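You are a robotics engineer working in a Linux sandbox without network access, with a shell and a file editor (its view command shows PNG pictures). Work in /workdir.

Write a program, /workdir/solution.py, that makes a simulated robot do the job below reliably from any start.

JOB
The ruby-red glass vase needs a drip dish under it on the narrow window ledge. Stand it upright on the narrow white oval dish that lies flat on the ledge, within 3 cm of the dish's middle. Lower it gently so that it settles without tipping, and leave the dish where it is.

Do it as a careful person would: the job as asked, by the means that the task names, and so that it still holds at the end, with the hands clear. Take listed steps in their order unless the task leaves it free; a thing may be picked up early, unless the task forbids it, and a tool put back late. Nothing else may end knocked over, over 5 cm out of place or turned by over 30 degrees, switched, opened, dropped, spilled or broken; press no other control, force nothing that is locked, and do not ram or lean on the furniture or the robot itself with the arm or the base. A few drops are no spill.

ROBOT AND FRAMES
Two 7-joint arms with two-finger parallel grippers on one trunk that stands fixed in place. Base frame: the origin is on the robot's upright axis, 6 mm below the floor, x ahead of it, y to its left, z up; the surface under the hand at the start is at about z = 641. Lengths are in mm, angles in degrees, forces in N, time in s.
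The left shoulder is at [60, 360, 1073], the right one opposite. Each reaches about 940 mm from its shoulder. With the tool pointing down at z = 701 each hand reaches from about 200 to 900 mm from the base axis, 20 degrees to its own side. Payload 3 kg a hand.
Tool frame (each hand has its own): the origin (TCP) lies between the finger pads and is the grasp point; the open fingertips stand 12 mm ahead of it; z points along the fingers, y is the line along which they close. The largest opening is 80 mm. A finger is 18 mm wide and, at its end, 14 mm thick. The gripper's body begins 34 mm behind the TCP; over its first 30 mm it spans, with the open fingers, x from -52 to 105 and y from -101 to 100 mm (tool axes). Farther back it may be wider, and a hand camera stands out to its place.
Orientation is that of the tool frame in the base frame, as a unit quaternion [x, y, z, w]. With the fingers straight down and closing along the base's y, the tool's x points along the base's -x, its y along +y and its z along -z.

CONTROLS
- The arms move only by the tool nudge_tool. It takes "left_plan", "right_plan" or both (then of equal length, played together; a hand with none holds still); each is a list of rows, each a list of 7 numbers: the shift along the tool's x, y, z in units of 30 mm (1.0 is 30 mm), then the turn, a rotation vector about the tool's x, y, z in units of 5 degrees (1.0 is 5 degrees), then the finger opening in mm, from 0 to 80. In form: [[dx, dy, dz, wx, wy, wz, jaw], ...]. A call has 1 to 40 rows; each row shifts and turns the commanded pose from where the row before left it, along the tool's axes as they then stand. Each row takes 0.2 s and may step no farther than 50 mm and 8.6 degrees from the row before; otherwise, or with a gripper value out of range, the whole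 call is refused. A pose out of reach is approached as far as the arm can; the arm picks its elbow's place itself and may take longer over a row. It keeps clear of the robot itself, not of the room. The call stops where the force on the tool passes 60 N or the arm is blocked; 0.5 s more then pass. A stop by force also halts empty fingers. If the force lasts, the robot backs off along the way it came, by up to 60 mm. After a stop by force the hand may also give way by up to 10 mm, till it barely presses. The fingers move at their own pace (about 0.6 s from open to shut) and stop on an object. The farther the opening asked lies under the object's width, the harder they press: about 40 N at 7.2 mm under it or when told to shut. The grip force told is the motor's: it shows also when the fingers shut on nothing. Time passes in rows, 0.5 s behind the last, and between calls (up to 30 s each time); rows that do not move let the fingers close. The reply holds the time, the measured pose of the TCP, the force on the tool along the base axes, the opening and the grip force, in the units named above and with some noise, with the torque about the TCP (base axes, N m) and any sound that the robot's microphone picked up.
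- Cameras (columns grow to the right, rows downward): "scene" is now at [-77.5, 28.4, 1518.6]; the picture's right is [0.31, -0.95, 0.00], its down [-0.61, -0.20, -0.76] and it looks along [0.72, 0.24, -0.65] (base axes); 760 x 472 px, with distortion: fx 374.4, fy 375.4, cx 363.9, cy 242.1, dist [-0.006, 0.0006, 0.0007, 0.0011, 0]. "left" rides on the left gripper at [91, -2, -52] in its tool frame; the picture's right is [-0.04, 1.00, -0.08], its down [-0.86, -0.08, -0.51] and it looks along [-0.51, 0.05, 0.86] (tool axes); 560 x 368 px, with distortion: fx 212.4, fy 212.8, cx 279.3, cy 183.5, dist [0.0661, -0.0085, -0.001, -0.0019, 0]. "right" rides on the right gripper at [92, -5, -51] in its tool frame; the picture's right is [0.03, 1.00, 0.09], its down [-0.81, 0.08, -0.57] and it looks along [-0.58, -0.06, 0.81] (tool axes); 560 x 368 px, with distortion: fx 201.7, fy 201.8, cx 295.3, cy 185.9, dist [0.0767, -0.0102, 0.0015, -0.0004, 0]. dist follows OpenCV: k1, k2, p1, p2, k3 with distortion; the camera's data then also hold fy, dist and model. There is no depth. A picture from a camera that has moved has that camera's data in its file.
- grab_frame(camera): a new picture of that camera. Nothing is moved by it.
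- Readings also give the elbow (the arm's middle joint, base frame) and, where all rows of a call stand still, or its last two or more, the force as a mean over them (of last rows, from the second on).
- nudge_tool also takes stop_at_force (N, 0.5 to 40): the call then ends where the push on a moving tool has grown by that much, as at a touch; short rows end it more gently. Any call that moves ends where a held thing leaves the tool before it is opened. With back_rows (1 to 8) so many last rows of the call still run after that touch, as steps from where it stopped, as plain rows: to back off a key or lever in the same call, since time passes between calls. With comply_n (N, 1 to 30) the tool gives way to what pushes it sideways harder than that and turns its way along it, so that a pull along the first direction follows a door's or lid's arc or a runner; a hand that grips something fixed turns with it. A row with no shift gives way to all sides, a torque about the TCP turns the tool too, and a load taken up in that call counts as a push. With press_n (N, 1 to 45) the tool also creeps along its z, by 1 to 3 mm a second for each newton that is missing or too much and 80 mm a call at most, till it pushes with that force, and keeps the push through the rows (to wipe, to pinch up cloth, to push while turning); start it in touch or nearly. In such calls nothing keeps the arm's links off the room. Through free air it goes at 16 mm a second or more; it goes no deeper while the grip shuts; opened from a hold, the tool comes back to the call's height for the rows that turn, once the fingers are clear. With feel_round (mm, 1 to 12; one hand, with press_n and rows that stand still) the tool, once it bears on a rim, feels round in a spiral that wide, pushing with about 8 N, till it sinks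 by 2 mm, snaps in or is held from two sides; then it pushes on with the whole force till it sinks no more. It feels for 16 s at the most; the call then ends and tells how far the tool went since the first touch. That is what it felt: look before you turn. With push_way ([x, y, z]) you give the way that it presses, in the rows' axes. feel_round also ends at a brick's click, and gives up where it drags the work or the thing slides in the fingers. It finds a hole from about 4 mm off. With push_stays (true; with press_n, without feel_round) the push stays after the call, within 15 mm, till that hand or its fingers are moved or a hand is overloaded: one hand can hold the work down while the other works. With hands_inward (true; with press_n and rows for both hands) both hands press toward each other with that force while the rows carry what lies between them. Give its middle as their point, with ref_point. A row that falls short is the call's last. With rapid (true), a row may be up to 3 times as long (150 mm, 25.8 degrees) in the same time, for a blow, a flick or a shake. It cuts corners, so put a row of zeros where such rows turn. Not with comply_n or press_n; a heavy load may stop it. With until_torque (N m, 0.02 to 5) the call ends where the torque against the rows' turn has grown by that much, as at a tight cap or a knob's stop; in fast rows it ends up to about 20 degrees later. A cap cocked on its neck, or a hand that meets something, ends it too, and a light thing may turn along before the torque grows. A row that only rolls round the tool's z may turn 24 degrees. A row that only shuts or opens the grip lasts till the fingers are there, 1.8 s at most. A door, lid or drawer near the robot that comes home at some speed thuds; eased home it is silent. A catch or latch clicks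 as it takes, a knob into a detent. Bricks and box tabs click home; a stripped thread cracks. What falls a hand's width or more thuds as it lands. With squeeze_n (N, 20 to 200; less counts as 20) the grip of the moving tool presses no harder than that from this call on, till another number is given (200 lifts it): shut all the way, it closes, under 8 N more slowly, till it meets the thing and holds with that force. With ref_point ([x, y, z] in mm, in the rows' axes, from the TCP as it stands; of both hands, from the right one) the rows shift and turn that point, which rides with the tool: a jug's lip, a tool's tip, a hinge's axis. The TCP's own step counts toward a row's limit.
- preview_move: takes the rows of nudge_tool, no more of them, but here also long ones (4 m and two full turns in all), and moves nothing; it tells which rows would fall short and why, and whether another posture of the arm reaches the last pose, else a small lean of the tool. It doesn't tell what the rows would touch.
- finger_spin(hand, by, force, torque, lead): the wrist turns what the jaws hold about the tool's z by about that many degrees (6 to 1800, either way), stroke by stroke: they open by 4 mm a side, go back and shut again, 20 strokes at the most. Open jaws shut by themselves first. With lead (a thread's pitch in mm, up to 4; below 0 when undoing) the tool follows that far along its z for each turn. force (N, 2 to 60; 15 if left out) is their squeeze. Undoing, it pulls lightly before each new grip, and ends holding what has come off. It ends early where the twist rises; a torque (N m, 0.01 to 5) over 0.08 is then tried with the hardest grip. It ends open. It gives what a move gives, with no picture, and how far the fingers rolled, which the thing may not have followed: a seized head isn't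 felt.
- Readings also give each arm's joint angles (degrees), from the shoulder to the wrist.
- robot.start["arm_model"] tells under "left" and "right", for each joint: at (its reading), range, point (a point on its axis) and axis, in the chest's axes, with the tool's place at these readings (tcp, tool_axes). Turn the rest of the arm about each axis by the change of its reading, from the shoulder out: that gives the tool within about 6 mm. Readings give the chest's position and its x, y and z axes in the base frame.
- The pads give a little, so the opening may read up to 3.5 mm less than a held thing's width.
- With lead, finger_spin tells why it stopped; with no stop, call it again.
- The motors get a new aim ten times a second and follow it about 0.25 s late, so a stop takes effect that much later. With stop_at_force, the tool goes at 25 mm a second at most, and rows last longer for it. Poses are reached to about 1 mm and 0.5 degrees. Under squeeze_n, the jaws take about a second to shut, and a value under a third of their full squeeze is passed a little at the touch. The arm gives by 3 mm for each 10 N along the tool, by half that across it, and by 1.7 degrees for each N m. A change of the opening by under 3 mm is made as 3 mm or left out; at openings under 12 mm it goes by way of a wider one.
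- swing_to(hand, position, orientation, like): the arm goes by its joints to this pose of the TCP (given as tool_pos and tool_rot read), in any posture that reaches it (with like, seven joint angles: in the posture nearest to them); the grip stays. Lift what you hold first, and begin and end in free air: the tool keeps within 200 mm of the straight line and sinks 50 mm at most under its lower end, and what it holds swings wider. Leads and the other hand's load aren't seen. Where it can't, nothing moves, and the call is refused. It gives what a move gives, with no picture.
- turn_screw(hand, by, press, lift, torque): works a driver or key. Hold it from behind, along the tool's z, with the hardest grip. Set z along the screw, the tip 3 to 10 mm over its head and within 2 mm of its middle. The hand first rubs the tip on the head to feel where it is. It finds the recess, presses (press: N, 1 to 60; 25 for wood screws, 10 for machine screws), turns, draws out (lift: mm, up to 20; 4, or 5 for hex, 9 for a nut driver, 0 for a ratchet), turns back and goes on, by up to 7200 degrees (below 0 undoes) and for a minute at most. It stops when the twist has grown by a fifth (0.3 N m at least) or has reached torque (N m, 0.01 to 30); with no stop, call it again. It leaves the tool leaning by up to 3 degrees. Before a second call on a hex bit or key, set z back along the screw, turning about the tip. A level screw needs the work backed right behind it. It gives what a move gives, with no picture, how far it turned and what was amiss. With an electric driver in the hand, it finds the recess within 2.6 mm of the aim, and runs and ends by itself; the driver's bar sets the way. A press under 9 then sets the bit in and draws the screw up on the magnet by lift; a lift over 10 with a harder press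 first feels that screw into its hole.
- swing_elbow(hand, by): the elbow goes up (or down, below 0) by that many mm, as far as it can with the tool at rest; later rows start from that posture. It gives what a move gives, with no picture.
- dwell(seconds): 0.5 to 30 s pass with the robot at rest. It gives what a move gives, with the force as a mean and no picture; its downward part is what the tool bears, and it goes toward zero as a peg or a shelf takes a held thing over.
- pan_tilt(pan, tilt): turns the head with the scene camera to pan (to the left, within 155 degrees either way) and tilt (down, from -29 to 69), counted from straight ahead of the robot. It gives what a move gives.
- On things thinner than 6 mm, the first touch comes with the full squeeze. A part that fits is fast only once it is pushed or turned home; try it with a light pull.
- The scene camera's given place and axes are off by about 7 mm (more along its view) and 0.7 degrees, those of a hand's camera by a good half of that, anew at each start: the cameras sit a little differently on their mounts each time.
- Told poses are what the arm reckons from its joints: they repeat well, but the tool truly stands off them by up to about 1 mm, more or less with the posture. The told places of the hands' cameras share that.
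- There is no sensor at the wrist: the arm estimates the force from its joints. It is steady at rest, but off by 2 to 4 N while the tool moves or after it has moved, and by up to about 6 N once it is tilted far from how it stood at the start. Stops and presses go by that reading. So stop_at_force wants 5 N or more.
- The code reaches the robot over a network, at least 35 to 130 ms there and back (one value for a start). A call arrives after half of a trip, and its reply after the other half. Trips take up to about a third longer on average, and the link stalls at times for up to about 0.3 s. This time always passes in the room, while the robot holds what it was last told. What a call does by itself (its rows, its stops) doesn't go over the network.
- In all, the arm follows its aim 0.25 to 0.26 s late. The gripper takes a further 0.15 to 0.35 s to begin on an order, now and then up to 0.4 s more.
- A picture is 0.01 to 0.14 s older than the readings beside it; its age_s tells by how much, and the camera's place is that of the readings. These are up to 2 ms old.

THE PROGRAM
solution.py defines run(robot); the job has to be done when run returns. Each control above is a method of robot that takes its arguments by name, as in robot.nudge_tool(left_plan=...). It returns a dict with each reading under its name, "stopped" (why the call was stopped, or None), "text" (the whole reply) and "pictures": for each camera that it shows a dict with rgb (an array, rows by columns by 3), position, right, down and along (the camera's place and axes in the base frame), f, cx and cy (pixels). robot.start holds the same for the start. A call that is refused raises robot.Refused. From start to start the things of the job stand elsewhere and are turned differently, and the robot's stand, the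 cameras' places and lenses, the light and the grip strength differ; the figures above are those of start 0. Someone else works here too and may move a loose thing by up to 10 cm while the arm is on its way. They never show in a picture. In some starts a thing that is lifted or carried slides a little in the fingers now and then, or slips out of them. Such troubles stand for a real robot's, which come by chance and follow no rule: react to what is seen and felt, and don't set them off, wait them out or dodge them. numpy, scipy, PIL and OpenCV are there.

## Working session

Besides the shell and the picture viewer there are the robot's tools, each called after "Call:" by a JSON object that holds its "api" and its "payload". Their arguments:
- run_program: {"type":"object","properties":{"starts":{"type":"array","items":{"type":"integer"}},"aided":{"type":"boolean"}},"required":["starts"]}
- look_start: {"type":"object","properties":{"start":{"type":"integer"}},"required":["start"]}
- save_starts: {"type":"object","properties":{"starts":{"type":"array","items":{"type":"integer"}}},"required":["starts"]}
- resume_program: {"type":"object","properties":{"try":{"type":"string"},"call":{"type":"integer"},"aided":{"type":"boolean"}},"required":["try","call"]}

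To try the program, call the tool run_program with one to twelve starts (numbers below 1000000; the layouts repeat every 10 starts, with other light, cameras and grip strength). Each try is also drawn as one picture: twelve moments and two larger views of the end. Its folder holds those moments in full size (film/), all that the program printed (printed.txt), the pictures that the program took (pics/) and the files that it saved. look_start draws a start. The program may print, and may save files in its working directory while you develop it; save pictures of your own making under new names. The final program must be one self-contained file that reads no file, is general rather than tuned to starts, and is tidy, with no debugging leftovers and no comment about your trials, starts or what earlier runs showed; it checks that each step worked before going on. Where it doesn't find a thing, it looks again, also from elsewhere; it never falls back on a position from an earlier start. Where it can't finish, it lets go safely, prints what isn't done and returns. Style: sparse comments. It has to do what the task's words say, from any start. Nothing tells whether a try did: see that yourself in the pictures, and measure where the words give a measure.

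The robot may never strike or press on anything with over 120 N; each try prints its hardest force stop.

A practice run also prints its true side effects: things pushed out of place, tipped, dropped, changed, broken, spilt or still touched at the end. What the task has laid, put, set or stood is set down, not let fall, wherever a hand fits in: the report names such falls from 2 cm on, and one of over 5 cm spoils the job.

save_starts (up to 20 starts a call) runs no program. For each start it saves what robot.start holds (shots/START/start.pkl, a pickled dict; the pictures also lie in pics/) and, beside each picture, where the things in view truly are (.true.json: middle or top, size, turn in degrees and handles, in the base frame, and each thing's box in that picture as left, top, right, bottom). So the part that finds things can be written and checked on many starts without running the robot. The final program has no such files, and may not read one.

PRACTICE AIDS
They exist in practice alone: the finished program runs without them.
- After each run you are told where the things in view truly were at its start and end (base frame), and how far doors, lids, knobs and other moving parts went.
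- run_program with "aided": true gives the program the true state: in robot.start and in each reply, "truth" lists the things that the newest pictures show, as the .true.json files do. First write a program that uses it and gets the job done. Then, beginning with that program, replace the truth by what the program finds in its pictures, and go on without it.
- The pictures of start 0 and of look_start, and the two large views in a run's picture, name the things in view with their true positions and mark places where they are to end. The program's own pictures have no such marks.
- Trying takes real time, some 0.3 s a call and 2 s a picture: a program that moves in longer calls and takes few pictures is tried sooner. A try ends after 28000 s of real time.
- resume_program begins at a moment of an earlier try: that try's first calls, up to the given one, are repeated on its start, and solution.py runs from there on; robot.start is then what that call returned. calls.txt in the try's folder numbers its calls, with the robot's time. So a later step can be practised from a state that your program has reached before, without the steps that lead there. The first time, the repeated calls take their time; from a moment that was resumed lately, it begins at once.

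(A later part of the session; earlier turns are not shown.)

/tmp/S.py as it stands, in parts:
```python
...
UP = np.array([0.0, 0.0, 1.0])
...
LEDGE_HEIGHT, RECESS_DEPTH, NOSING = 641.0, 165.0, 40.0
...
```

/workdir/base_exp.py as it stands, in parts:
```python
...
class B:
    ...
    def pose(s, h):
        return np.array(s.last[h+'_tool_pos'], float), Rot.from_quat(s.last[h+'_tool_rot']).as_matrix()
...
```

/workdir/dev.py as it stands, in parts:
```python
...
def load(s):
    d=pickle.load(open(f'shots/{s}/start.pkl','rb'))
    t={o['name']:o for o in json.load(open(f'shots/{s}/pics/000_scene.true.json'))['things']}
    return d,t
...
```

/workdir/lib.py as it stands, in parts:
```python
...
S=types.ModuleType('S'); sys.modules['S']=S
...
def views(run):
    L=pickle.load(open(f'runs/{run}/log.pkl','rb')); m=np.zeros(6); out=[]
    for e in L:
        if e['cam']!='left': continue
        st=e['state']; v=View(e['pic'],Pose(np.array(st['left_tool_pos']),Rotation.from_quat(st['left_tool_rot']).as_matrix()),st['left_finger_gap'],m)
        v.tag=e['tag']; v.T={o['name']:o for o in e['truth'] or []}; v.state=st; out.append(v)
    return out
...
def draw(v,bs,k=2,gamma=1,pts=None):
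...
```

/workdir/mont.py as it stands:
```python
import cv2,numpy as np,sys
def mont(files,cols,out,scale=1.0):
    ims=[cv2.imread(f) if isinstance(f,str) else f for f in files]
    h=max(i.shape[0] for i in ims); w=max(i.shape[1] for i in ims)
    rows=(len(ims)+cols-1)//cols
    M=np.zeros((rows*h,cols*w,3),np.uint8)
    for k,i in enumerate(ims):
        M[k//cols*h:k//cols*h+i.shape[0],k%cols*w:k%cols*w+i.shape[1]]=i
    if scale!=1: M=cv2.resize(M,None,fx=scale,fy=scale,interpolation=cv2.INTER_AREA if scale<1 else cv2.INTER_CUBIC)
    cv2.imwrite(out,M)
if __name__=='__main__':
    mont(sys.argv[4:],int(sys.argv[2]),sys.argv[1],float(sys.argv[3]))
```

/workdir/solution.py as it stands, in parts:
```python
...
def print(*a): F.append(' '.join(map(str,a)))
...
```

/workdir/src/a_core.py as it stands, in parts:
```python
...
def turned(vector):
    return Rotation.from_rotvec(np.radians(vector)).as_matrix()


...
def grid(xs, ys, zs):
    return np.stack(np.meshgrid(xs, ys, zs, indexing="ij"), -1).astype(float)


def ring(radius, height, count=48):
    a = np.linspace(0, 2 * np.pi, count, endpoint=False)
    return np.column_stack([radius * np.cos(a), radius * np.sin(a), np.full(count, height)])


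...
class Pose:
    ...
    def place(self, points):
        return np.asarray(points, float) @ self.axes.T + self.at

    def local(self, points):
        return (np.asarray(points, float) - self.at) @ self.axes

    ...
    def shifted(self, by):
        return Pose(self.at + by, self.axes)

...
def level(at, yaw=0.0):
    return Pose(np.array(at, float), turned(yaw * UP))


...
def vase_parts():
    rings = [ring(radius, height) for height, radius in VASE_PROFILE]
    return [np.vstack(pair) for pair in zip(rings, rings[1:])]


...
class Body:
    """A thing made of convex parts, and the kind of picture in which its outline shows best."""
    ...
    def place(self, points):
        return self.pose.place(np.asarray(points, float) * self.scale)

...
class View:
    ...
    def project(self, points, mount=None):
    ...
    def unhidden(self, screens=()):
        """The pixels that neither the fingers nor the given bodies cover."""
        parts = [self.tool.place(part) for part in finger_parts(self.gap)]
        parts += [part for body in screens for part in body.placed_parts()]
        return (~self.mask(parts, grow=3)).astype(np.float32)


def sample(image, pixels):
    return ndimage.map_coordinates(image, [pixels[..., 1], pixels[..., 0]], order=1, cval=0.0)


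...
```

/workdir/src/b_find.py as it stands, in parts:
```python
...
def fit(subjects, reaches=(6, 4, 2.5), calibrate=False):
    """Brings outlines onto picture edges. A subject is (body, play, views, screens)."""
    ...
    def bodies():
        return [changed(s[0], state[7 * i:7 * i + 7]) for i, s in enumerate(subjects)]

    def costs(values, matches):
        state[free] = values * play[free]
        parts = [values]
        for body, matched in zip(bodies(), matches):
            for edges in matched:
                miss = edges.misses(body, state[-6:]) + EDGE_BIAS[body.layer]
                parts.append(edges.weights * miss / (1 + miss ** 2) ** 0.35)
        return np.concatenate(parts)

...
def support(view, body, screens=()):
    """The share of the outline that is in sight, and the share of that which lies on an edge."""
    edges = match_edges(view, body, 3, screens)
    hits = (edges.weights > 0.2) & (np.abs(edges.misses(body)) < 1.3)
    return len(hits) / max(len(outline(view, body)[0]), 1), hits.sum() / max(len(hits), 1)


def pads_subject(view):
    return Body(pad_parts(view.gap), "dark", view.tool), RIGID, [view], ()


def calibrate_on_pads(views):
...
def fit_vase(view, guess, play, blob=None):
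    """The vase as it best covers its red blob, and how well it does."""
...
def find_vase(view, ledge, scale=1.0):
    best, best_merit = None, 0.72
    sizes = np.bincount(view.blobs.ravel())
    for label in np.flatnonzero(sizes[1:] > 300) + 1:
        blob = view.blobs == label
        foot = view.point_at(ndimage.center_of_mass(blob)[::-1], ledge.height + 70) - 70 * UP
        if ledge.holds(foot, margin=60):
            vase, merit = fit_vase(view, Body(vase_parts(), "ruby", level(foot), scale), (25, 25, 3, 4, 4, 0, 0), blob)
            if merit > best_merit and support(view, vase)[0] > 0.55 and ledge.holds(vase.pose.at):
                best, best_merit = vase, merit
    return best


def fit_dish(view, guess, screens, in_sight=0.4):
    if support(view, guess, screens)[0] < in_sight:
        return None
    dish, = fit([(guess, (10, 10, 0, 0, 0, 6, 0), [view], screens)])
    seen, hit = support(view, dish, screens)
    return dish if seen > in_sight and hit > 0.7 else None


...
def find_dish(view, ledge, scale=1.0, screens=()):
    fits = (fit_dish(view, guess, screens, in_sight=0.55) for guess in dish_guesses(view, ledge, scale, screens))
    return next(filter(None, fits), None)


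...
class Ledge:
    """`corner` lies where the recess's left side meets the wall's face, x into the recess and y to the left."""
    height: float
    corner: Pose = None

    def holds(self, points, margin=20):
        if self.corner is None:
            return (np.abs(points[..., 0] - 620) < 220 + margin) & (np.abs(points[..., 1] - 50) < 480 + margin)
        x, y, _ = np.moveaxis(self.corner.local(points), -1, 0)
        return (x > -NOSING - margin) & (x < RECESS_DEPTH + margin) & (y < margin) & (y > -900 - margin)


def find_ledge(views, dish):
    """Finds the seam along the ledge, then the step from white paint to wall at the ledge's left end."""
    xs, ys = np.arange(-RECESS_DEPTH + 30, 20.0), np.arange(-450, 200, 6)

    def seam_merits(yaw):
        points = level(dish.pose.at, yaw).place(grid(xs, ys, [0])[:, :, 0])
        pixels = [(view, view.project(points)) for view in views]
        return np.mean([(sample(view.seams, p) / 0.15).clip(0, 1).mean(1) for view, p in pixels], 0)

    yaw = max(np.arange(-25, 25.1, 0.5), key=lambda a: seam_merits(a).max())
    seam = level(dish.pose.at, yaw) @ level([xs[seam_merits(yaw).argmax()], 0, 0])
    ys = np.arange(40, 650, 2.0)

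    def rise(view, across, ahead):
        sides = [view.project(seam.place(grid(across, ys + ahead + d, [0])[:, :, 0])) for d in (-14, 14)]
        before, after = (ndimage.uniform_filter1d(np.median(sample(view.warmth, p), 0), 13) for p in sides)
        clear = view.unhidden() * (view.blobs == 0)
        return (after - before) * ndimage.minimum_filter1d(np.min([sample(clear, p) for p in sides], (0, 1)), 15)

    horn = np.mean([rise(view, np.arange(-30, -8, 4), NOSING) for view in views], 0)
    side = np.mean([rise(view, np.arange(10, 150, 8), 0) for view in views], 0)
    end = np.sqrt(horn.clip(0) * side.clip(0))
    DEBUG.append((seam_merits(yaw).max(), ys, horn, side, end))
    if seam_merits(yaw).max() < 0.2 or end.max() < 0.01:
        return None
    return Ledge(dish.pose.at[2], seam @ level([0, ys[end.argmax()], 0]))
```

```bash
cd /workdir && python3 - <<'E'
s=open('/workdir/src/b_find.py').read()
s=s.replace("""def fit_dish(view, guess, screens, in_sight=0.4):""","""def fit_dish(view, guess, ledge, screens, in_sight=0.4):""")
s=s.replace("(10, 10, 0, 0, 0, 6, 0)","(10, 10, ledge.doubt, 0, 0, 6, 0)")
s=s.replace("fit_dish(view, guess, screens, in_sight=0.55)","fit_dish(view, guess, ledge, screens, 0.55)")
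s=s.replace("""            vase, merit = fit_vase(view, Body(vase_parts(), "ruby", level(foot), scale), (25, 25, 3, 4, 4, 0, 0), blob)
""","""            guess = Body(vase_parts(), "ruby", level(foot), scale)
            vase, merit = fit_vase(view, guess, (25, 25, ledge.doubt, 0, 0, 0, 0), blob)
""")
s=s.replace("""    height: float
""","""    height: float
    doubt: float = 0.0
""")
s=s.replace("Ledge(dish.pose.at[2], seam","Ledge(dish.pose.at[2], corner=seam")
open('/workdir/src/b_find.py','w').write(s)
E
cat > t2.py <<'E'
from lib import *
import matplotlib; matplotlib.use('Agg')
E
python3 t2.py; cat > t2.py <<'E'
from lib import *
R={}
for s in range(20,30):
    t=time.time(); r=f'004_start{s}'; VS=views(r); vs=VS[:3]
    calibrate_on_pads(vs); m0=vs[0].mount.copy()
    a,d=bodies(vs[1]); L=Ledge(641.,8)
    A=[find_vase(v,L) for v in vs]; D=[find_dish(v,L,screens=[x] if x else []) for v,x in zip(vs,A)]
    va=[v for v,x in zip(vs,A) if x]; vd=[v for v,x in zip(vs,D) if x]; a0=[x for x in A if x][-1]; d0=[x for x in D if x][0]
    sup=[support(v,x)[1] for v,x in zip(vs,D) if x]
    a1,d1,*_=fit([(a0,(10,10,10,0,0,0,1.5),va,()),(d0,(10,10,10,0,0,5,1.5),vd,[a0])]+[pads_subject(v) for v in vs],(8,5,3,2.5),calibrate=True)
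    L=find_ledge(vs,d1); q=S.DEBUG[-1]
    far=abs(q[1]-q[1][q[4].argmax()])>40
    print(s,np.array(sup),'vase',a1.pose.at-a.pose.at,round(a1.scale,3),'dish',d1.pose.at-d.pose.at,round(d1.scale,3),'| seam',round(q[0],2),'end',round(q[4].max(),3),round(q[4][far].max(),3),q[1][q[2].argmax()],q[1][q[3].argmax()],L and L.corner.local(d.pose.at),round(time.time()-t,1))
    R[s]=(vs[0].mount.copy(),a1,d1,L)
pickle.dump(R,open('survey.pkl','wb'))
E
python3 t2.py | sed 's/array//g'
```

```text
20 [1. 1. 1.] vase [ 0.55 -1.95 -1.04] 0.998 dish [ 2.26 -2.25 -2.7 ] 1.0 | seam 0.33 end 0.095 0.009 224.0 220.0 [  63.84 -217.65    2.7 ] 2.7
21 [0.96 1.   1.  ] vase [-0.58 -2.81  1.27] 0.991 dish [ 1.84 -3.45 -1.62] 1.004 | seam 0.26 end 0.073 0.013 148.0 144.0 [  82.98 -140.65    1.62] 2.7
22 [1. 1. 1.] vase [ 1.49 -0.76 -4.73] 0.999 dish [ 3.21  1.16 -5.88] 1.007 | seam 0.22 end 0.056 0.011 148.0 142.0 [  78.71 -144.93    5.88] 2.6
23 [0.96 1.   1.  ] vase [-0.33 -0.75  0.47] 0.995 dish [ 0.01 -1.87 -0.98] 0.994 | seam 0.25 end 0.072 0.011 170.0 164.0 [  45.91 -164.14    0.98] 2.4
24 [0.96 1.   1.  ] vase [ 0.6  -0.58 -0.49] 0.996 dish [ 1.73 -0.79 -2.67] 0.998 | seam 0.31 end 0.075 0.012 238.0 232.0 [  79.37 -233.02    2.67] 2.4
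25 [1. 1. 1.] vase [-1.06 -0.19 -1.3 ] 0.995 dish [-0.3  -1.41 -2.68] 0.996 | seam 0.13 end 0.075 0.012 106.0 98.0 None 2.6
26 [1. 1. 1.] vase [ 0.07  0.44 -2.18] 1.003 dish [ 0.88 -0.53 -2.57] 0.996 | seam 0.17 end 0.087 0.004 200.0 196.0 None 2.7
27 [0.92 1.   1.  ] vase [ 0.88 -0.12 -1.79] 1.003 dish [ 0.07 -0.45 -1.92] 0.995 | seam 0.27 end 0.104 0.009 132.0 128.0 [  45.89 -129.56    1.92] 2.7
28 [0.79 0.88 1.  ] vase [-0.04 -0.79 -0.98] 1.004 dish [ 0.35 -2.03 -2.43] 0.995 | seam 0.34 end 0.091 0.007 176.0 170.0 [  53.47 -172.      2.43] 2.8
29 [0.92 0.97 1.  ] vase [ 0.8  -0.22 -0.54] 0.998 dish [ 1.56 -0.43 -2.43] 1.0 | seam 0.58 end 0.09 0.011 362.0 358.0 [  65.44 -359.58    2.43] 2.8Traceback (most recent call last):
  File "/workdir/t2.py", line 2, in <module>
    import matplotlib; matplotlib.use('Agg')
    ^^^^^^^^^^^^^^^^^
ModuleNotFoundError: No module named 'matplotlib'
```

```bash
cd /workdir && python3 - <<'E'
s=open('/workdir/src/b_find.py').read()
s=s.replace("""        parts = [values]
        for body, matched in zip(bodies(), matches):
""","""        moved = bodies()
        heights = [body.pose.at[2] for body, s in zip(moved, subjects) if s[1][2]]
        parts = [values, np.diff(heights) / 0.3]
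        for body, matched in zip(moved, matches):
""")
s=s.replace("""    ys = np.arange(40, 650, 2.0)
""","""    ends = np.arange(40, 650, 2.0)
""").replace("ys + ahead + d","ends + ahead + d").replace("(seam_merits(yaw).max(), ys,","(seam_merits(yaw).max(), ends,").replace("ys[end.argmax()]","ends[end.argmax()]").replace("np.arange(-30, -8, 4), NOSING)","np.arange(-30, -8, 4), NOSING + 5)")
open('/workdir/src/b_find.py','w').write(s)
E
cat > t3.py <<'E'
from lib import *
R=pickle.load(open('survey.pkl','rb'))
SC=float(sys.argv[1])
for s in range(20,30):
    t=time.time(); r=f'004_start{s}'; VS=views(r); vs=VS[:3]
    m,a0,d0,L=R[s]; vs[0].mount[:]=m
    a,d=bodies(vs[1])
    for tags in (('survey',),('survey','far','near'),('survey','far','near','at','mid','over')):
        use=[v for v in VS if v.tag in tags]
        ep={}
        for v in use:
            if v.gap>70 and 'ruby vase' in v.T: ep.setdefault(tuple(np.round(np.array(v.T['ruby vase']['centre'][:2]))),[]).append(v)
        subs=[(Body(vase_parts(),'ruby',level([k[0]+1,k[1]-1,a0.pose.at[2]])),(10,10,10,0,0,0,SC),x,()) for k,x in ep.items()]
        out=fit([(d0,(10,10,10,0,0,5,SC),[v for v in use if v.tag!='over'],[subs[-1][0]])]+subs+[pads_subject(v) for v in vs],(5,3,2.5),calibrate=True)
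        a1=out[len(subs)]; d1=out[0]
        print(s,'vase',a1.pose.at-[*list(ep)[-1],a.pose.at[2]],round(a1.scale,3),'dish',d1.pose.at-d.pose.at,round(d1.scale,3),round(time.time()-t,1),end=' | ')
    print()
E
python3 t3.py 1.5; python3 t3.py .3
```

```text
20 vase [ 1.05 -1.62 -1.54] 1.0 dish [ 1.9  -2.06 -1.8 ] 0.999 0.3 | 20 vase [ 0.23 -0.72 -1.43] 1.002 dish [ 0.75 -1.54 -1.67] 1.0 0.5 | 20 vase [-0.12 -0.61 -0.59] 0.999 dish [ 0.68 -1.75 -1.  ] 0.999 0.8 | 
21 vase [ 0.2  -2.67  0.32] 0.994 dish [ 0.48 -3.48  0.09] 1.003 0.4 | 21 vase [-0.12 -1.01  0.27] 0.994 dish [ 0.02 -2.01  0.08] 1.004 0.6 | 21 vase [-0.69 -0.67  0.25] 0.996 dish [-0.93 -2.3  -0.01] 1.003 0.8 | 
22 vase [ 1.79 -0.41 -4.79] 0.999 dish [ 2.86  1.17 -5.  ] 1.006 0.3 | 22 vase [ 0.66  0.65 -1.68] 1.003 dish [ 0.53  0.56 -1.83] 1.0 0.6 | 22 vase [ 0.47  0.67 -1.77] 1.003 dish [-0.36  0.57 -1.94] 1.001 0.9 | 
23 vase [-0.04 -0.44  0.03] 0.996 dish [-0.4  -1.75 -0.2 ] 0.992 0.3 | 23 vase [-0.27  0.19 -0.2 ] 0.996 dish [-1.17 -1.39 -0.4 ] 0.992 0.5 | 23 vase [-0.41  0.2   0.02] 0.996 dish [-0.83 -1.15 -0.52] 0.993 0.7 | 
24 vase [ 1.13 -0.34 -1.01] 0.998 dish [ 0.74 -0.9  -1.27] 0.996 0.4 | 24 vase [ 0.31 -0.18 -2.71] 1.006 dish [ 0.83 -0.01 -2.56] 0.997 0.9 | 24 vase [-0.17  0.05 -0.71] 0.996 dish [ 0.95 -0.57 -0.95] 1.0 1.6 | 
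25 vase [-0.62  0.06 -1.77] 0.996 dish [-0.76 -1.33 -1.97] 0.995 0.3 | 25 vase [-0.75  0.55 -1.08] 0.996 dish [-0.77 -1.35 -1.32] 0.995 0.5 | 25 vase [-0.75  0.57 -0.24] 0.993 dish [-0.44 -2.   -0.57] 0.995 0.8 | 
26 vase [ 0.15  0.45 -2.18] 1.003 dish [ 0.87 -0.58 -2.36] 0.996 0.4 | 26 vase [ 0.61  0.8  -1.61] 1.002 dish [ 1.17 -0.49 -1.85] 0.996 0.6 | 26 vase [ 0.4   0.65 -1.6 ] 1.003 dish [ 0.8  -0.37 -1.88] 0.999 0.9 | 
27 vase [ 0.83 -0.14 -1.77] 1.003 dish [ 0.07 -0.48 -1.94] 0.995 0.4 | 27 vase [ 0.28 -0.22 -1.02] 1.003 dish [ 0.64 -0.42 -1.43] 0.998 0.7 | 27 vase [ 0.27 -0.23 -1.06] 1.003 dish [ 0.4   0.12 -1.45] 1.001 1.2 | 
28 vase [ 0.46 -0.61 -1.63] 1.005 dish [-0.37 -1.84 -1.55] 0.993 0.3 | 28 vase [ 0.57 -0.16 -2.22] 1.005 dish [-0.57 -1.45 -1.73] 0.993 0.6 | 28 vase [ 0.52  0.11 -1.78] 1.003 dish [-0.   -0.9  -1.36] 0.997 0.9 | 
29 vase [ 1.27 -0.46 -1.57] 1.0 dish [ 0.95 -0.12 -1.86] 0.998 0.3 | 29 vase [-0.85 -0.47 -1.44] 1.001 dish [-0.09 -0.48 -2.03] 0.998 0.7 | 29 vase [-1.03 -0.46 -1.07] 0.999 dish [-0.15 -0.66 -1.83] 0.996 1.1 | 
20 vase [ 1.09 -1.59 -1.6 ] 1.0 dish [ 1.96 -2.02 -1.87] 0.999 0.3 | 20 vase [ 0.19 -0.71 -1.33] 1.001 dish [ 0.73 -1.56 -1.59] 1.0 0.4 | 20 vase [-0.08 -0.6  -0.65] 0.999 dish [ 0.7  -1.7  -1.05] 0.999 0.7 | 
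21 vase [ 0.44 -3.05 -0.54] 0.997 dish [ 0.77 -3.11 -0.74] 1.004 0.3 | 21 vase [ 0.08 -1.06 -0.31] 0.997 dish [ 0.18 -1.57 -0.47] 1.005 0.5 | 21 vase [-0.57 -0.7   0.02] 0.997 dish [-0.78 -2.16 -0.23] 1.004 0.7 | 
22 vase [ 1.79 -0.41 -4.83] 1.0 dish [ 2.87  1.18 -5.05] 1.007 0.3 | 22 vase [ 0.66  0.69 -1.63] 1.002 dish [ 0.64  0.85 -1.86] 1.002 0.5 | 22 vase [ 0.44  0.69 -1.67] 1.003 dish [-0.29  0.69 -1.96] 1.002 0.8 | 
23 vase [-0.1  -0.53 -0.36] 0.998 dish [-0.38 -1.73 -0.57] 0.993 0.3 | 23 vase [-0.15  0.18 -0.5 ] 0.997 dish [-1.06 -1.2  -0.64] 0.993 0.5 | 23 vase [-0.31  0.2  -0.13] 0.997 dish [-0.78 -1.08 -0.61] 0.994 0.7 | 
24 vase [ 1.23 -0.3  -1.24] 0.999 dish [ 0.85 -0.79 -1.5 ] 0.997 0.4 | 24 vase [ 0.02 -0.14 -1.93] 1.002 dish [ 0.85 -0.31 -2.03] 0.997 0.9 | 24 vase [-0.    0.03 -1.05] 0.998 dish [ 0.99 -0.52 -1.11] 0.999 1.5 | 
25 vase [-0.63 -0.08 -2.11] 0.998 dish [-0.69 -1.29 -2.3 ] 0.996 0.3 | 25 vase [-0.63  0.51 -1.39] 0.998 dish [-0.73 -1.2  -1.59] 0.996 0.5 | 25 vase [-0.6   0.53 -0.52] 0.995 dish [-0.41 -1.84 -0.76] 0.996 0.8 | 
26 vase [ 0.17  0.56 -1.91] 1.002 dish [ 0.87 -0.57 -2.11] 0.996 0.4 | 26 vase [ 0.57  0.81 -1.49] 1.002 dish [ 1.16 -0.54 -1.76] 0.996 0.6 | 26 vase [ 0.33  0.65 -1.48] 1.002 dish [ 0.77 -0.49 -1.79] 0.998 0.8 | 
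27 vase [ 0.85 -0.07 -1.59] 1.002 dish [ 0.07 -0.48 -1.77] 0.995 0.4 | 27 vase [ 0.13 -0.2  -0.72] 1.002 dish [ 0.63 -0.59 -1.29] 0.997 0.7 | 27 vase [ 0.12 -0.18 -0.77] 1.002 dish [ 0.29 -0.1  -1.22] 1.0 1.2 | 
28 vase [ 0.52 -0.52 -1.3 ] 1.003 dish [-0.32 -1.86 -1.27] 0.994 0.3 | 28 vase [ 0.42 -0.08 -1.77] 1.003 dish [-0.53 -1.66 -1.38] 0.994 0.6 | 28 vase [ 0.41  0.14 -1.58] 1.002 dish [-0.05 -1.03 -1.23] 0.996 1.0 | 
29 vase [ 1.32 -0.44 -1.63] 1.0 dish [ 1.   -0.09 -1.93] 0.999 0.4 | 29 vase [-0.86 -0.46 -1.4 ] 1.0 dish [-0.06 -0.41 -2.06] 0.998 0.8 | 29 vase [-0.96 -0.47 -1.2 ] 0.999 dish [-0.08 -0.53 -1.94] 0.997 1.2 | 
```

```bash
cd /workdir && cat > src/c_obst.py <<'E'


def evidence(views, layer, points, screens):
    """The mean of a picture layer over each row of points, in all views that show them."""
    total, count = 0.0, 0.0
    for view in views:
        pixels = view.project(points)
        shown = sample(view.unhidden(screens), pixels)
        total, count = total + (shown * sample(layer(view), pixels)).sum(-1), count + shown.sum(-1)
    return total / np.maximum(count, 1.5 * points.shape[-2])


def find_candlestick(views, ledge, screens):
    """Balls (x, y, z, radius) that cover the tall dark candlestick."""
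    feet = ledge.corner.place(grid(np.arange(-NOSING, RECESS_DEPTH, 5), np.arange(-950, -30, 5), [0]).reshape(-1, 3))
    stem = np.vstack([ring(9 if height > 10 else 24, height, 6) for height in range(5, 210, 25)])
    merit = evidence(views, lambda view: ((0.4 - view.grey) / 0.2).clip(0, 1), feet[:, None] + stem, screens)
    foot = feet[merit > 0.97 * merit.max()].mean(0)
    DEBUG.append((merit.max(), foot))
    return [(*foot + height * UP, 34) for height in range(10, 260, 15) if merit.max() > 0.5]


def find_plate(views, ledge, screens):
    """Balls that cover the plate on its easel, which is found by its dark ring."""
    def lines(view):
        return cv2.GaussianBlur((view.seams / 0.2).clip(0, 1) * (view.warmth > 0), (0, 0), 1.0)

    feet = ledge.corner.place(grid(np.arange(30, RECESS_DEPTH, 4), np.arange(-950, -90, 4), [0]).reshape(-1, 3))
    stands = [Pose(92 * UP, ledge.corner.axes @ turned(yaw * UP) @ turned([0, -76, 0])) for yaw in range(-24, 25, 8)]
    merit = np.array([evidence(views, lines, feet[:, None] + stand.place(ring(75, 0, 32)), screens)
                      - evidence(views, lines, feet[:, None] + stand.place(ring(58, 0, 16)), screens)
                      for stand in stands])
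    stand, foot = np.unravel_index(merit.argmax(), merit.shape)
    disc = np.vstack([ring(radius, 0, radius // 2) for radius in (80, 60, 40, 20)])
    DEBUG.append((merit.max(), stands[stand].shifted(feet[foot]), merit[:, np.linalg.norm(feet - feet[foot], axis=1) > 30].max()))
    return [(*point + feet[foot], 12) for point in stands[stand].place(disc) if merit.max() > 0.2]
E
cat > t4.py <<'E'
from lib import *
R=pickle.load(open('survey.pkl','rb')); ims=[]
for s in range(20,30):
    t=time.time(); r=f'004_start{s}'; VS=views(r); vs=VS[:3]
    m,a0,d0,L=R[s]; vs[0].mount[:]=m
    L=find_ledge(vs,d0); q=S.DEBUG[-1][0]
    T={}; [T.update(v.T) for v in vs]
    c=find_candlestick(vs,L,[a0]); mc,foot=S.DEBUG[-1]
    p=find_plate(vs,L,[a0]); mp,P,m2=S.DEBUG[-1]
    tc=[o for n,o in T.items() if 'candle' in n][0]; tp=T['show plate']
    print(s,round(q,2),'candle',round(mc,2),(foot-tc['centre'])[:2],tc['size'],L.corner.local(foot),'plate',round(mp,2),round(m2,2),P.at-tp['centre'],tp['size'],round(np.degrees(np.arctan2(-P.axes[1,2],-P.axes[0,2]))-tp['yaw']-90),round(time.time()-t,1))
    R[s]=(m,a0,d0,L); 
    if s%2: ims.append(draw(vs[2],[],2,pts=np.array(c+p)[:,:3])[150:,:640])
pickle.dump(R,open('survey.pkl','wb'))
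mont(ims,3,'v/a.jpg',.8)
E
python3 t4.py
```

```text
20 0.98 candle 1.0 [ 4.12 -6.35] [52.0, 58.0, 228.0] [  -5.  -742.5    0. ] plate 0.53 0.19 [-0.53 -3.2  -1.8 ] [170.0, 167.0, 6.0] 2 1.3
21 0.93 candle 0.99 [ 3.14 -7.06] [52.0, 57.0, 247.0] [  -3.64 -759.09    0.  ] plate 0.5 0.27 [-2.85 -4.54 -1.72] [170.0, 167.0, 6.0] 2 1.3
22 0.95 candle 1.0 [ 1.16 -5.99] [55.0, 61.0, 234.0] [  -6.36 -745.45   -0.  ] plate 0.48 0.17 [-1.54 -3.01 -5.31] [170.0, 167.0, 6.0] 2 1.2
23 0.89 candle 1.0 [ 1.83 -5.55] [58.0, 64.0, 259.0] [  -3.13 -739.38   -0.  ] plate 0.55 0.16 [-3.56 -0.77 -0.75] [170.0, 167.0, 6.0] 2 1.2
24 0.96 candle 1.0 [ 6.4  -4.84] [53.0, 58.0, 226.0] [   1.67 -722.22   -0.  ] plate 0.48 0.17 [ 2.94 -2.76 -2.44] [170.0, 167.0, 6.0] -6 1.2
25 0.82 candle 1.0 [ 0.76 -3.98] [55.0, 62.0, 259.0] [  -5. -680.   -0.] plate 0.58 0.19 [-5.84  1.96 -1.78] [170.0, 167.0, 6.0] 2 1.1
26 0.78 candle 1.0 [ 2.54 -3.94] [54.0, 60.0, 222.0] [  -4.44 -742.22    0.  ] plate 0.55 0.22 [-2.09 -0.74 -2.34] [170.0, 167.0, 6.0] -6 1.1
27 0.78 candle 0.47 [-8.57 21.35] [57.0, 63.0, 242.0] [ -20.62 -716.25    0.  ] plate 0.49 0.16 [-2.59 -0.69 -1.35] [170.0, 167.0, 6.0] 2 1.1
28 0.83 candle 0.58 [-12.06  25.03] [56.0, 62.0, 231.0] [ -22.5  -711.67   -0.  ] plate 0.48 0.18 [-1.64 -3.09 -2.53] [170.0, 167.0, 6.0] 2 1.1
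29 0.73 candle 0.67 [ 8.56 -5.37] [54.0, 60.0, 229.0] [   4.  -701.5   -0. ] plate 0.36 0.18 [ 2.31 -0.76 -1.87] [170.0, 167.0, 6.0] 2 1.1
```

View /workdir/v/a.jpg

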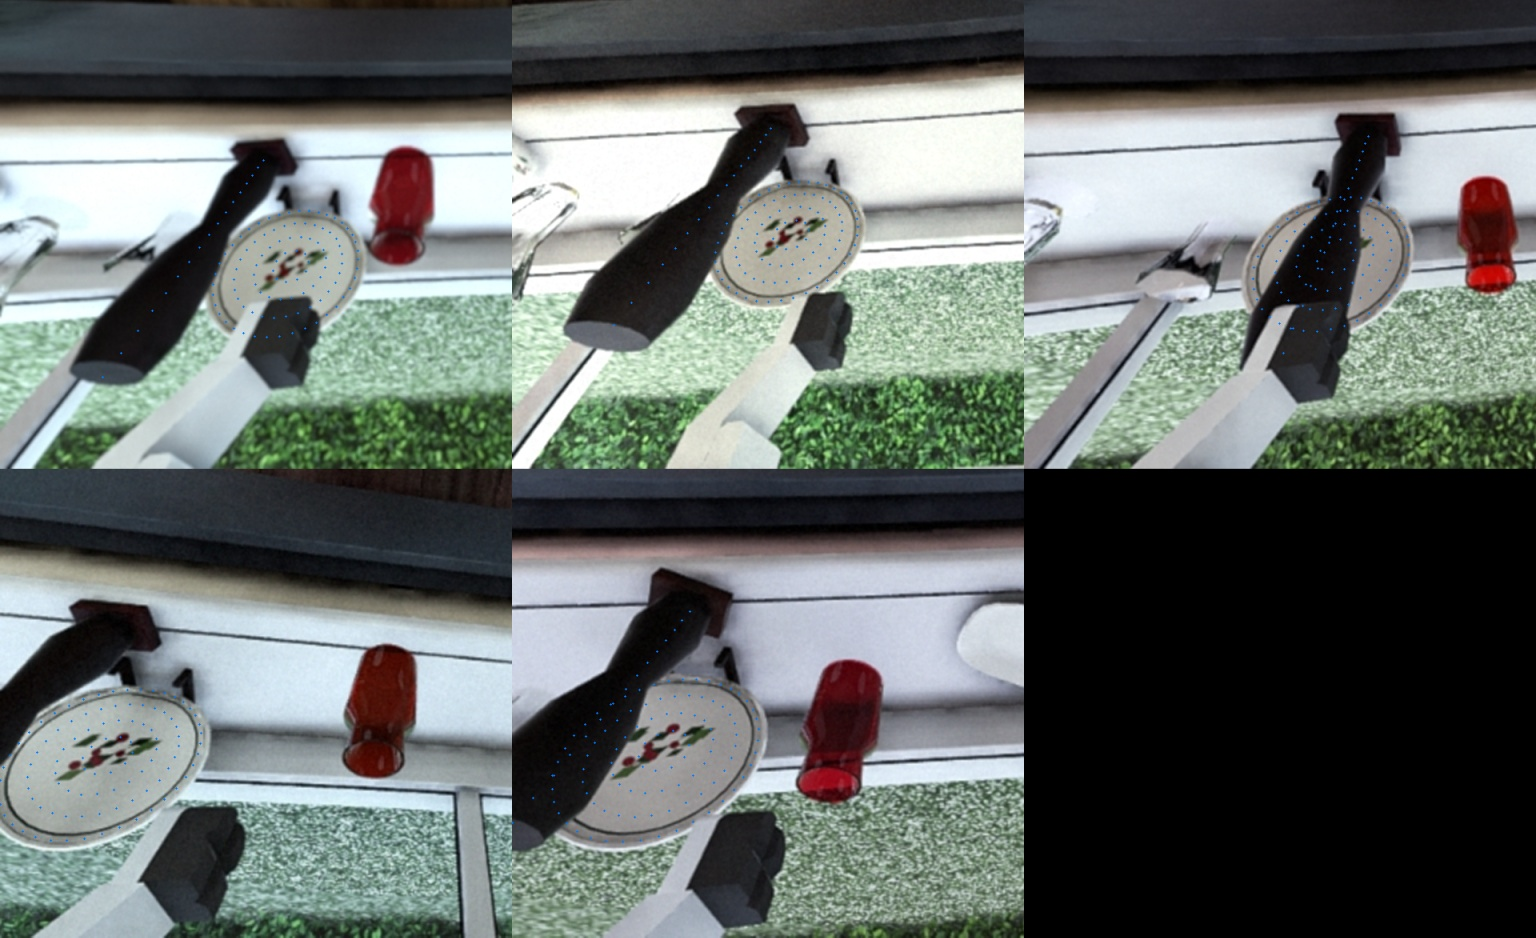

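```bash
cd /workdir && python3 - <<'E'
import pickle,numpy as np
np.set_printoptions(precision=2,suppress=True,linewidth=200)
s=pickle.load(open('runs/004_start25/start.pkl','rb'))
m=s['arm_model']['left']
for k in m: print(k,np.array(m[k]).tolist())
print([k for k in s])
E
grep -n "move left\|slip" runs/004_start20/log.txt | cut -c1-260 | tail -8; grep -n "move left" runs/004_start25/log.txt | cut -c1-260 | tail -9; cat runs/004_start25/calls.txt | tail -5
```

```text
at [3.8, -22.47, 3.79, 160.35, 2.15, 42.19, 5.63]
range [[-164.0, 164.0], [-99.0, 99.0], [-164.0, 164.0], [6.0, 174.0], [-164.0, 164.0], [-33.0, 179.0], [-209.0, 119.0]]
point [[60.0, 360.0, 0.0], [60.0, 360.0, 0.0], [-60.5, 368.0, 292.0], [15.0, 357.5, 323.5], [331.7, 322.8, 93.8], [331.7, 322.8, 93.8], [419.1, 314.0, -13.3]]
axis [[0.0, 0.0, -1.0], [0.0663, 0.9978, 0.0], [0.3814, -0.0253, -0.924], [0.1271, 0.9916, 0.0253], [-0.6671, 0.0666, 0.742], [0.0995, 0.995, 0.0002], [0.0015, -0.0003, 1.0]]
slides [False, False, False, False, False, False, False]
tcp [419.0, 314.1, -113.3]
tool_axes [[-1.0, 0.0015, 0.0015], [0.0015, 1.0, 0.0003], [-0.0015, 0.0003, -1.0]]
['stopped', 'text', 't', 'left_tool_pos', 'left_tool_rot', 'left_wrist_force', 'left_wrist_torque', 'left_finger_gap', 'left_gripper_force', 'left_joint angles', 'left_elbow', 'right_tool_pos', 'right_tool_rot', 'right_wrist_force', 'right_wrist_torque', 'right_finger_gap', 'right_gripper_force', 'right_joint angles', 'right_elbow', 'chest position', 'chest axes', 'head pan, tilt', 'truth', 'pictures', 'arm_model']
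10:move left [577. -26. 886.] err [0.5 0.4 1. ] 0.16 None [-0.7, 0.0, -0.4] 80.0 0.0 [19.6, 28.1, 18.4, 112.8, -30.2, 33.0, 59.8] [] 12.0
12:move left [594. -26. 813.] err [-0.4 -0.1 -0.5] 0.33 None [-0.8, -0.5, -0.9] 80.0 0.0 [22.8, 38.2, 13.4, 108.1, -35.0, 27.5, 62.9] [] 13.3
14:move left [605. -26. 759.] err [ 0.7 -0.1  0.6] 0.27 None [-1.3, -0.6, -0.3] 80.0 0.0 [23.7, 46.1, 11.5, 102.9, -38.2, 24.8, 64.8] [] 16.1
17:move left [605. -26. 791.] err [0.1 0.  0.1] 0.49 None [1.2, 0.2, -3.3] 55.0 60.9 [22.0, 42.2, 13.7, 104.7, -35.8, 27.2, 62.7] [] 19.7
19:move left [597.  51. 791.] err [0.  0.5 0.1] 0.47 stopped in row 4 (left hand): the held thing left the tool; the commanded pose is now the measured one [-0.4, -0.7, -0.4] 45.1 0.0 [20.9, 35.8, 8.2, 115.6, -36.0, 22.4, 71.5] [] 21.6
21:    slip [([597.0, 51.0, 708.0], 0, [641.0, 776.0]), ([583.0, 180.0, 651.0], 0, [641.0, 661.0])]
22:    slipopen [([597.0, 51.0, 708.0], 0, [641.0, 776.0]), ([583.0, 180.0, 651.0], 0, [641.0, 661.0])]
23:move left [581.  48. 859.] err [-0.7  0.8  0.2] 0.11 None [0.5, 0.2, -0.8] 80.0 0.0 [18.9, 25.5, 12.2, 120.7, -31.1, 27.6, 67.9] [] 24.5
10:move left [ 604. -117.  877.] err [-0.1  0.2 -0.2] 0.38 None [-0.1, 0.5, 0.3] 80.0 0.2 [25.1, 39.9, 19.2, 96.5, -37.5, 34.5, 56.0] [] 12.1
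12:move left [ 626. -121.  805.] err [0.  0.3 0.7] 0.22 None [-0.6, 1.2, -0.7] 80.0 0.1 [26.0, 50.6, 17.2, 88.8, -41.5, 31.1, 57.1] [] 13.4
14:move left [ 642. -125.  753.] err [ 0.1  0.4 -0.9] 0.22 None [-1.5, 0.2, 0.7] 80.0 0.1 [27.7, 59.3, 15.0, 81.1, -41.8, 29.6, 56.5] [] 16.2
17:move left [ 642. -125.  785.] err [-0.2 -0.5  0.1] 0.26 None [0.3, 1.0, -5.5] 54.6 28.0 [27.1, 55.3, 16.1, 83.1, -40.6, 31.9, 55.3] [] 19.5
19:move left [605. 196. 785.] err [-1.1 -0.8 -0.5] 0.3 None [-1.2, -0.5, -3.4] 54.6 28.0 [22.5, 31.3, -5.5, 124.1, -39.4, 21.1, 99.6] [] 23.5
21:move left [581. 332. 785.] err [-0.6  0.1 -0.4] 0.24 None [0.7, -0.1, -3.5] 54.6 28.1 [13.3, 26.9, -12.6, 134.7, -47.4, 9.9, 93.9] [] 25.6
23:move left [581. 332. 756.] err [ 0.4  1.  16.1] 0.38 stopped in row 11 (left hand): the force on the tool changed by as much as was asked; the commanded pose now lies on the row's line, as far along as the tool got [1.4, 1.1, -3.3] 54.4 27.9 [15.2, 29.4, -1
26:move left [565. 317. 819.] err [-0.4  0.1  0.6] 0.28 None [0.8, 0.6, -1.2] 80.0 0.0 [14.9, 19.6, -11.5, 139.0, -45.3, 14.1, 92.7] [] 31.1
28:move left [495. 297. 879.] err [-0.1  0.2 -0.5] 0.26 None [1.1, 1.5, -1.1] 80.0 0.0 [17.1, 1.6, -9.9, 152.5, -44.1, 19.9, 93.3] [] 32.3
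27 29.7 s grab_frame
28 31.1 s nudge_tool
29 31.1 s grab_frame
30 32.3 s nudge_tool
31 32.3 s grab_frame
```

```bash
cd /workdir && cat > t1.py <<'E'
from lib import *
ims=[]
for s,tag in ((21,'near'),(21,'mid'),(21,'over'),(23,'off'),(23,'over'),(25,'over'),(26,'over'),(27,'over'),(28,'over'),(28,'survey'),(20,'survey'),(22,'end')):
    v=[v for v in views(f'004_start{s}') if v.tag==tag][0]
    im=np.asarray(v.picture['rgb'])[...,::-1].copy()
    m=(v.blobs>0).astype(np.uint8); 
    cv2.drawContours(im,cv2.findContours(m,cv2.RETR_LIST,cv2.CHAIN_APPROX_NONE)[0],-1,(0,255,0),1)
    cv2.drawContours(im,cv2.findContours((v.unhidden()<.5).astype(np.uint8),cv2.RETR_LIST,cv2.CHAIN_APPROX_NONE)[0],-1,(255,0,0),1)
    ims.append(im)
mont(ims,3,'v/a.jpg')
E
python3 t1.py
```

```text
(no output)
```

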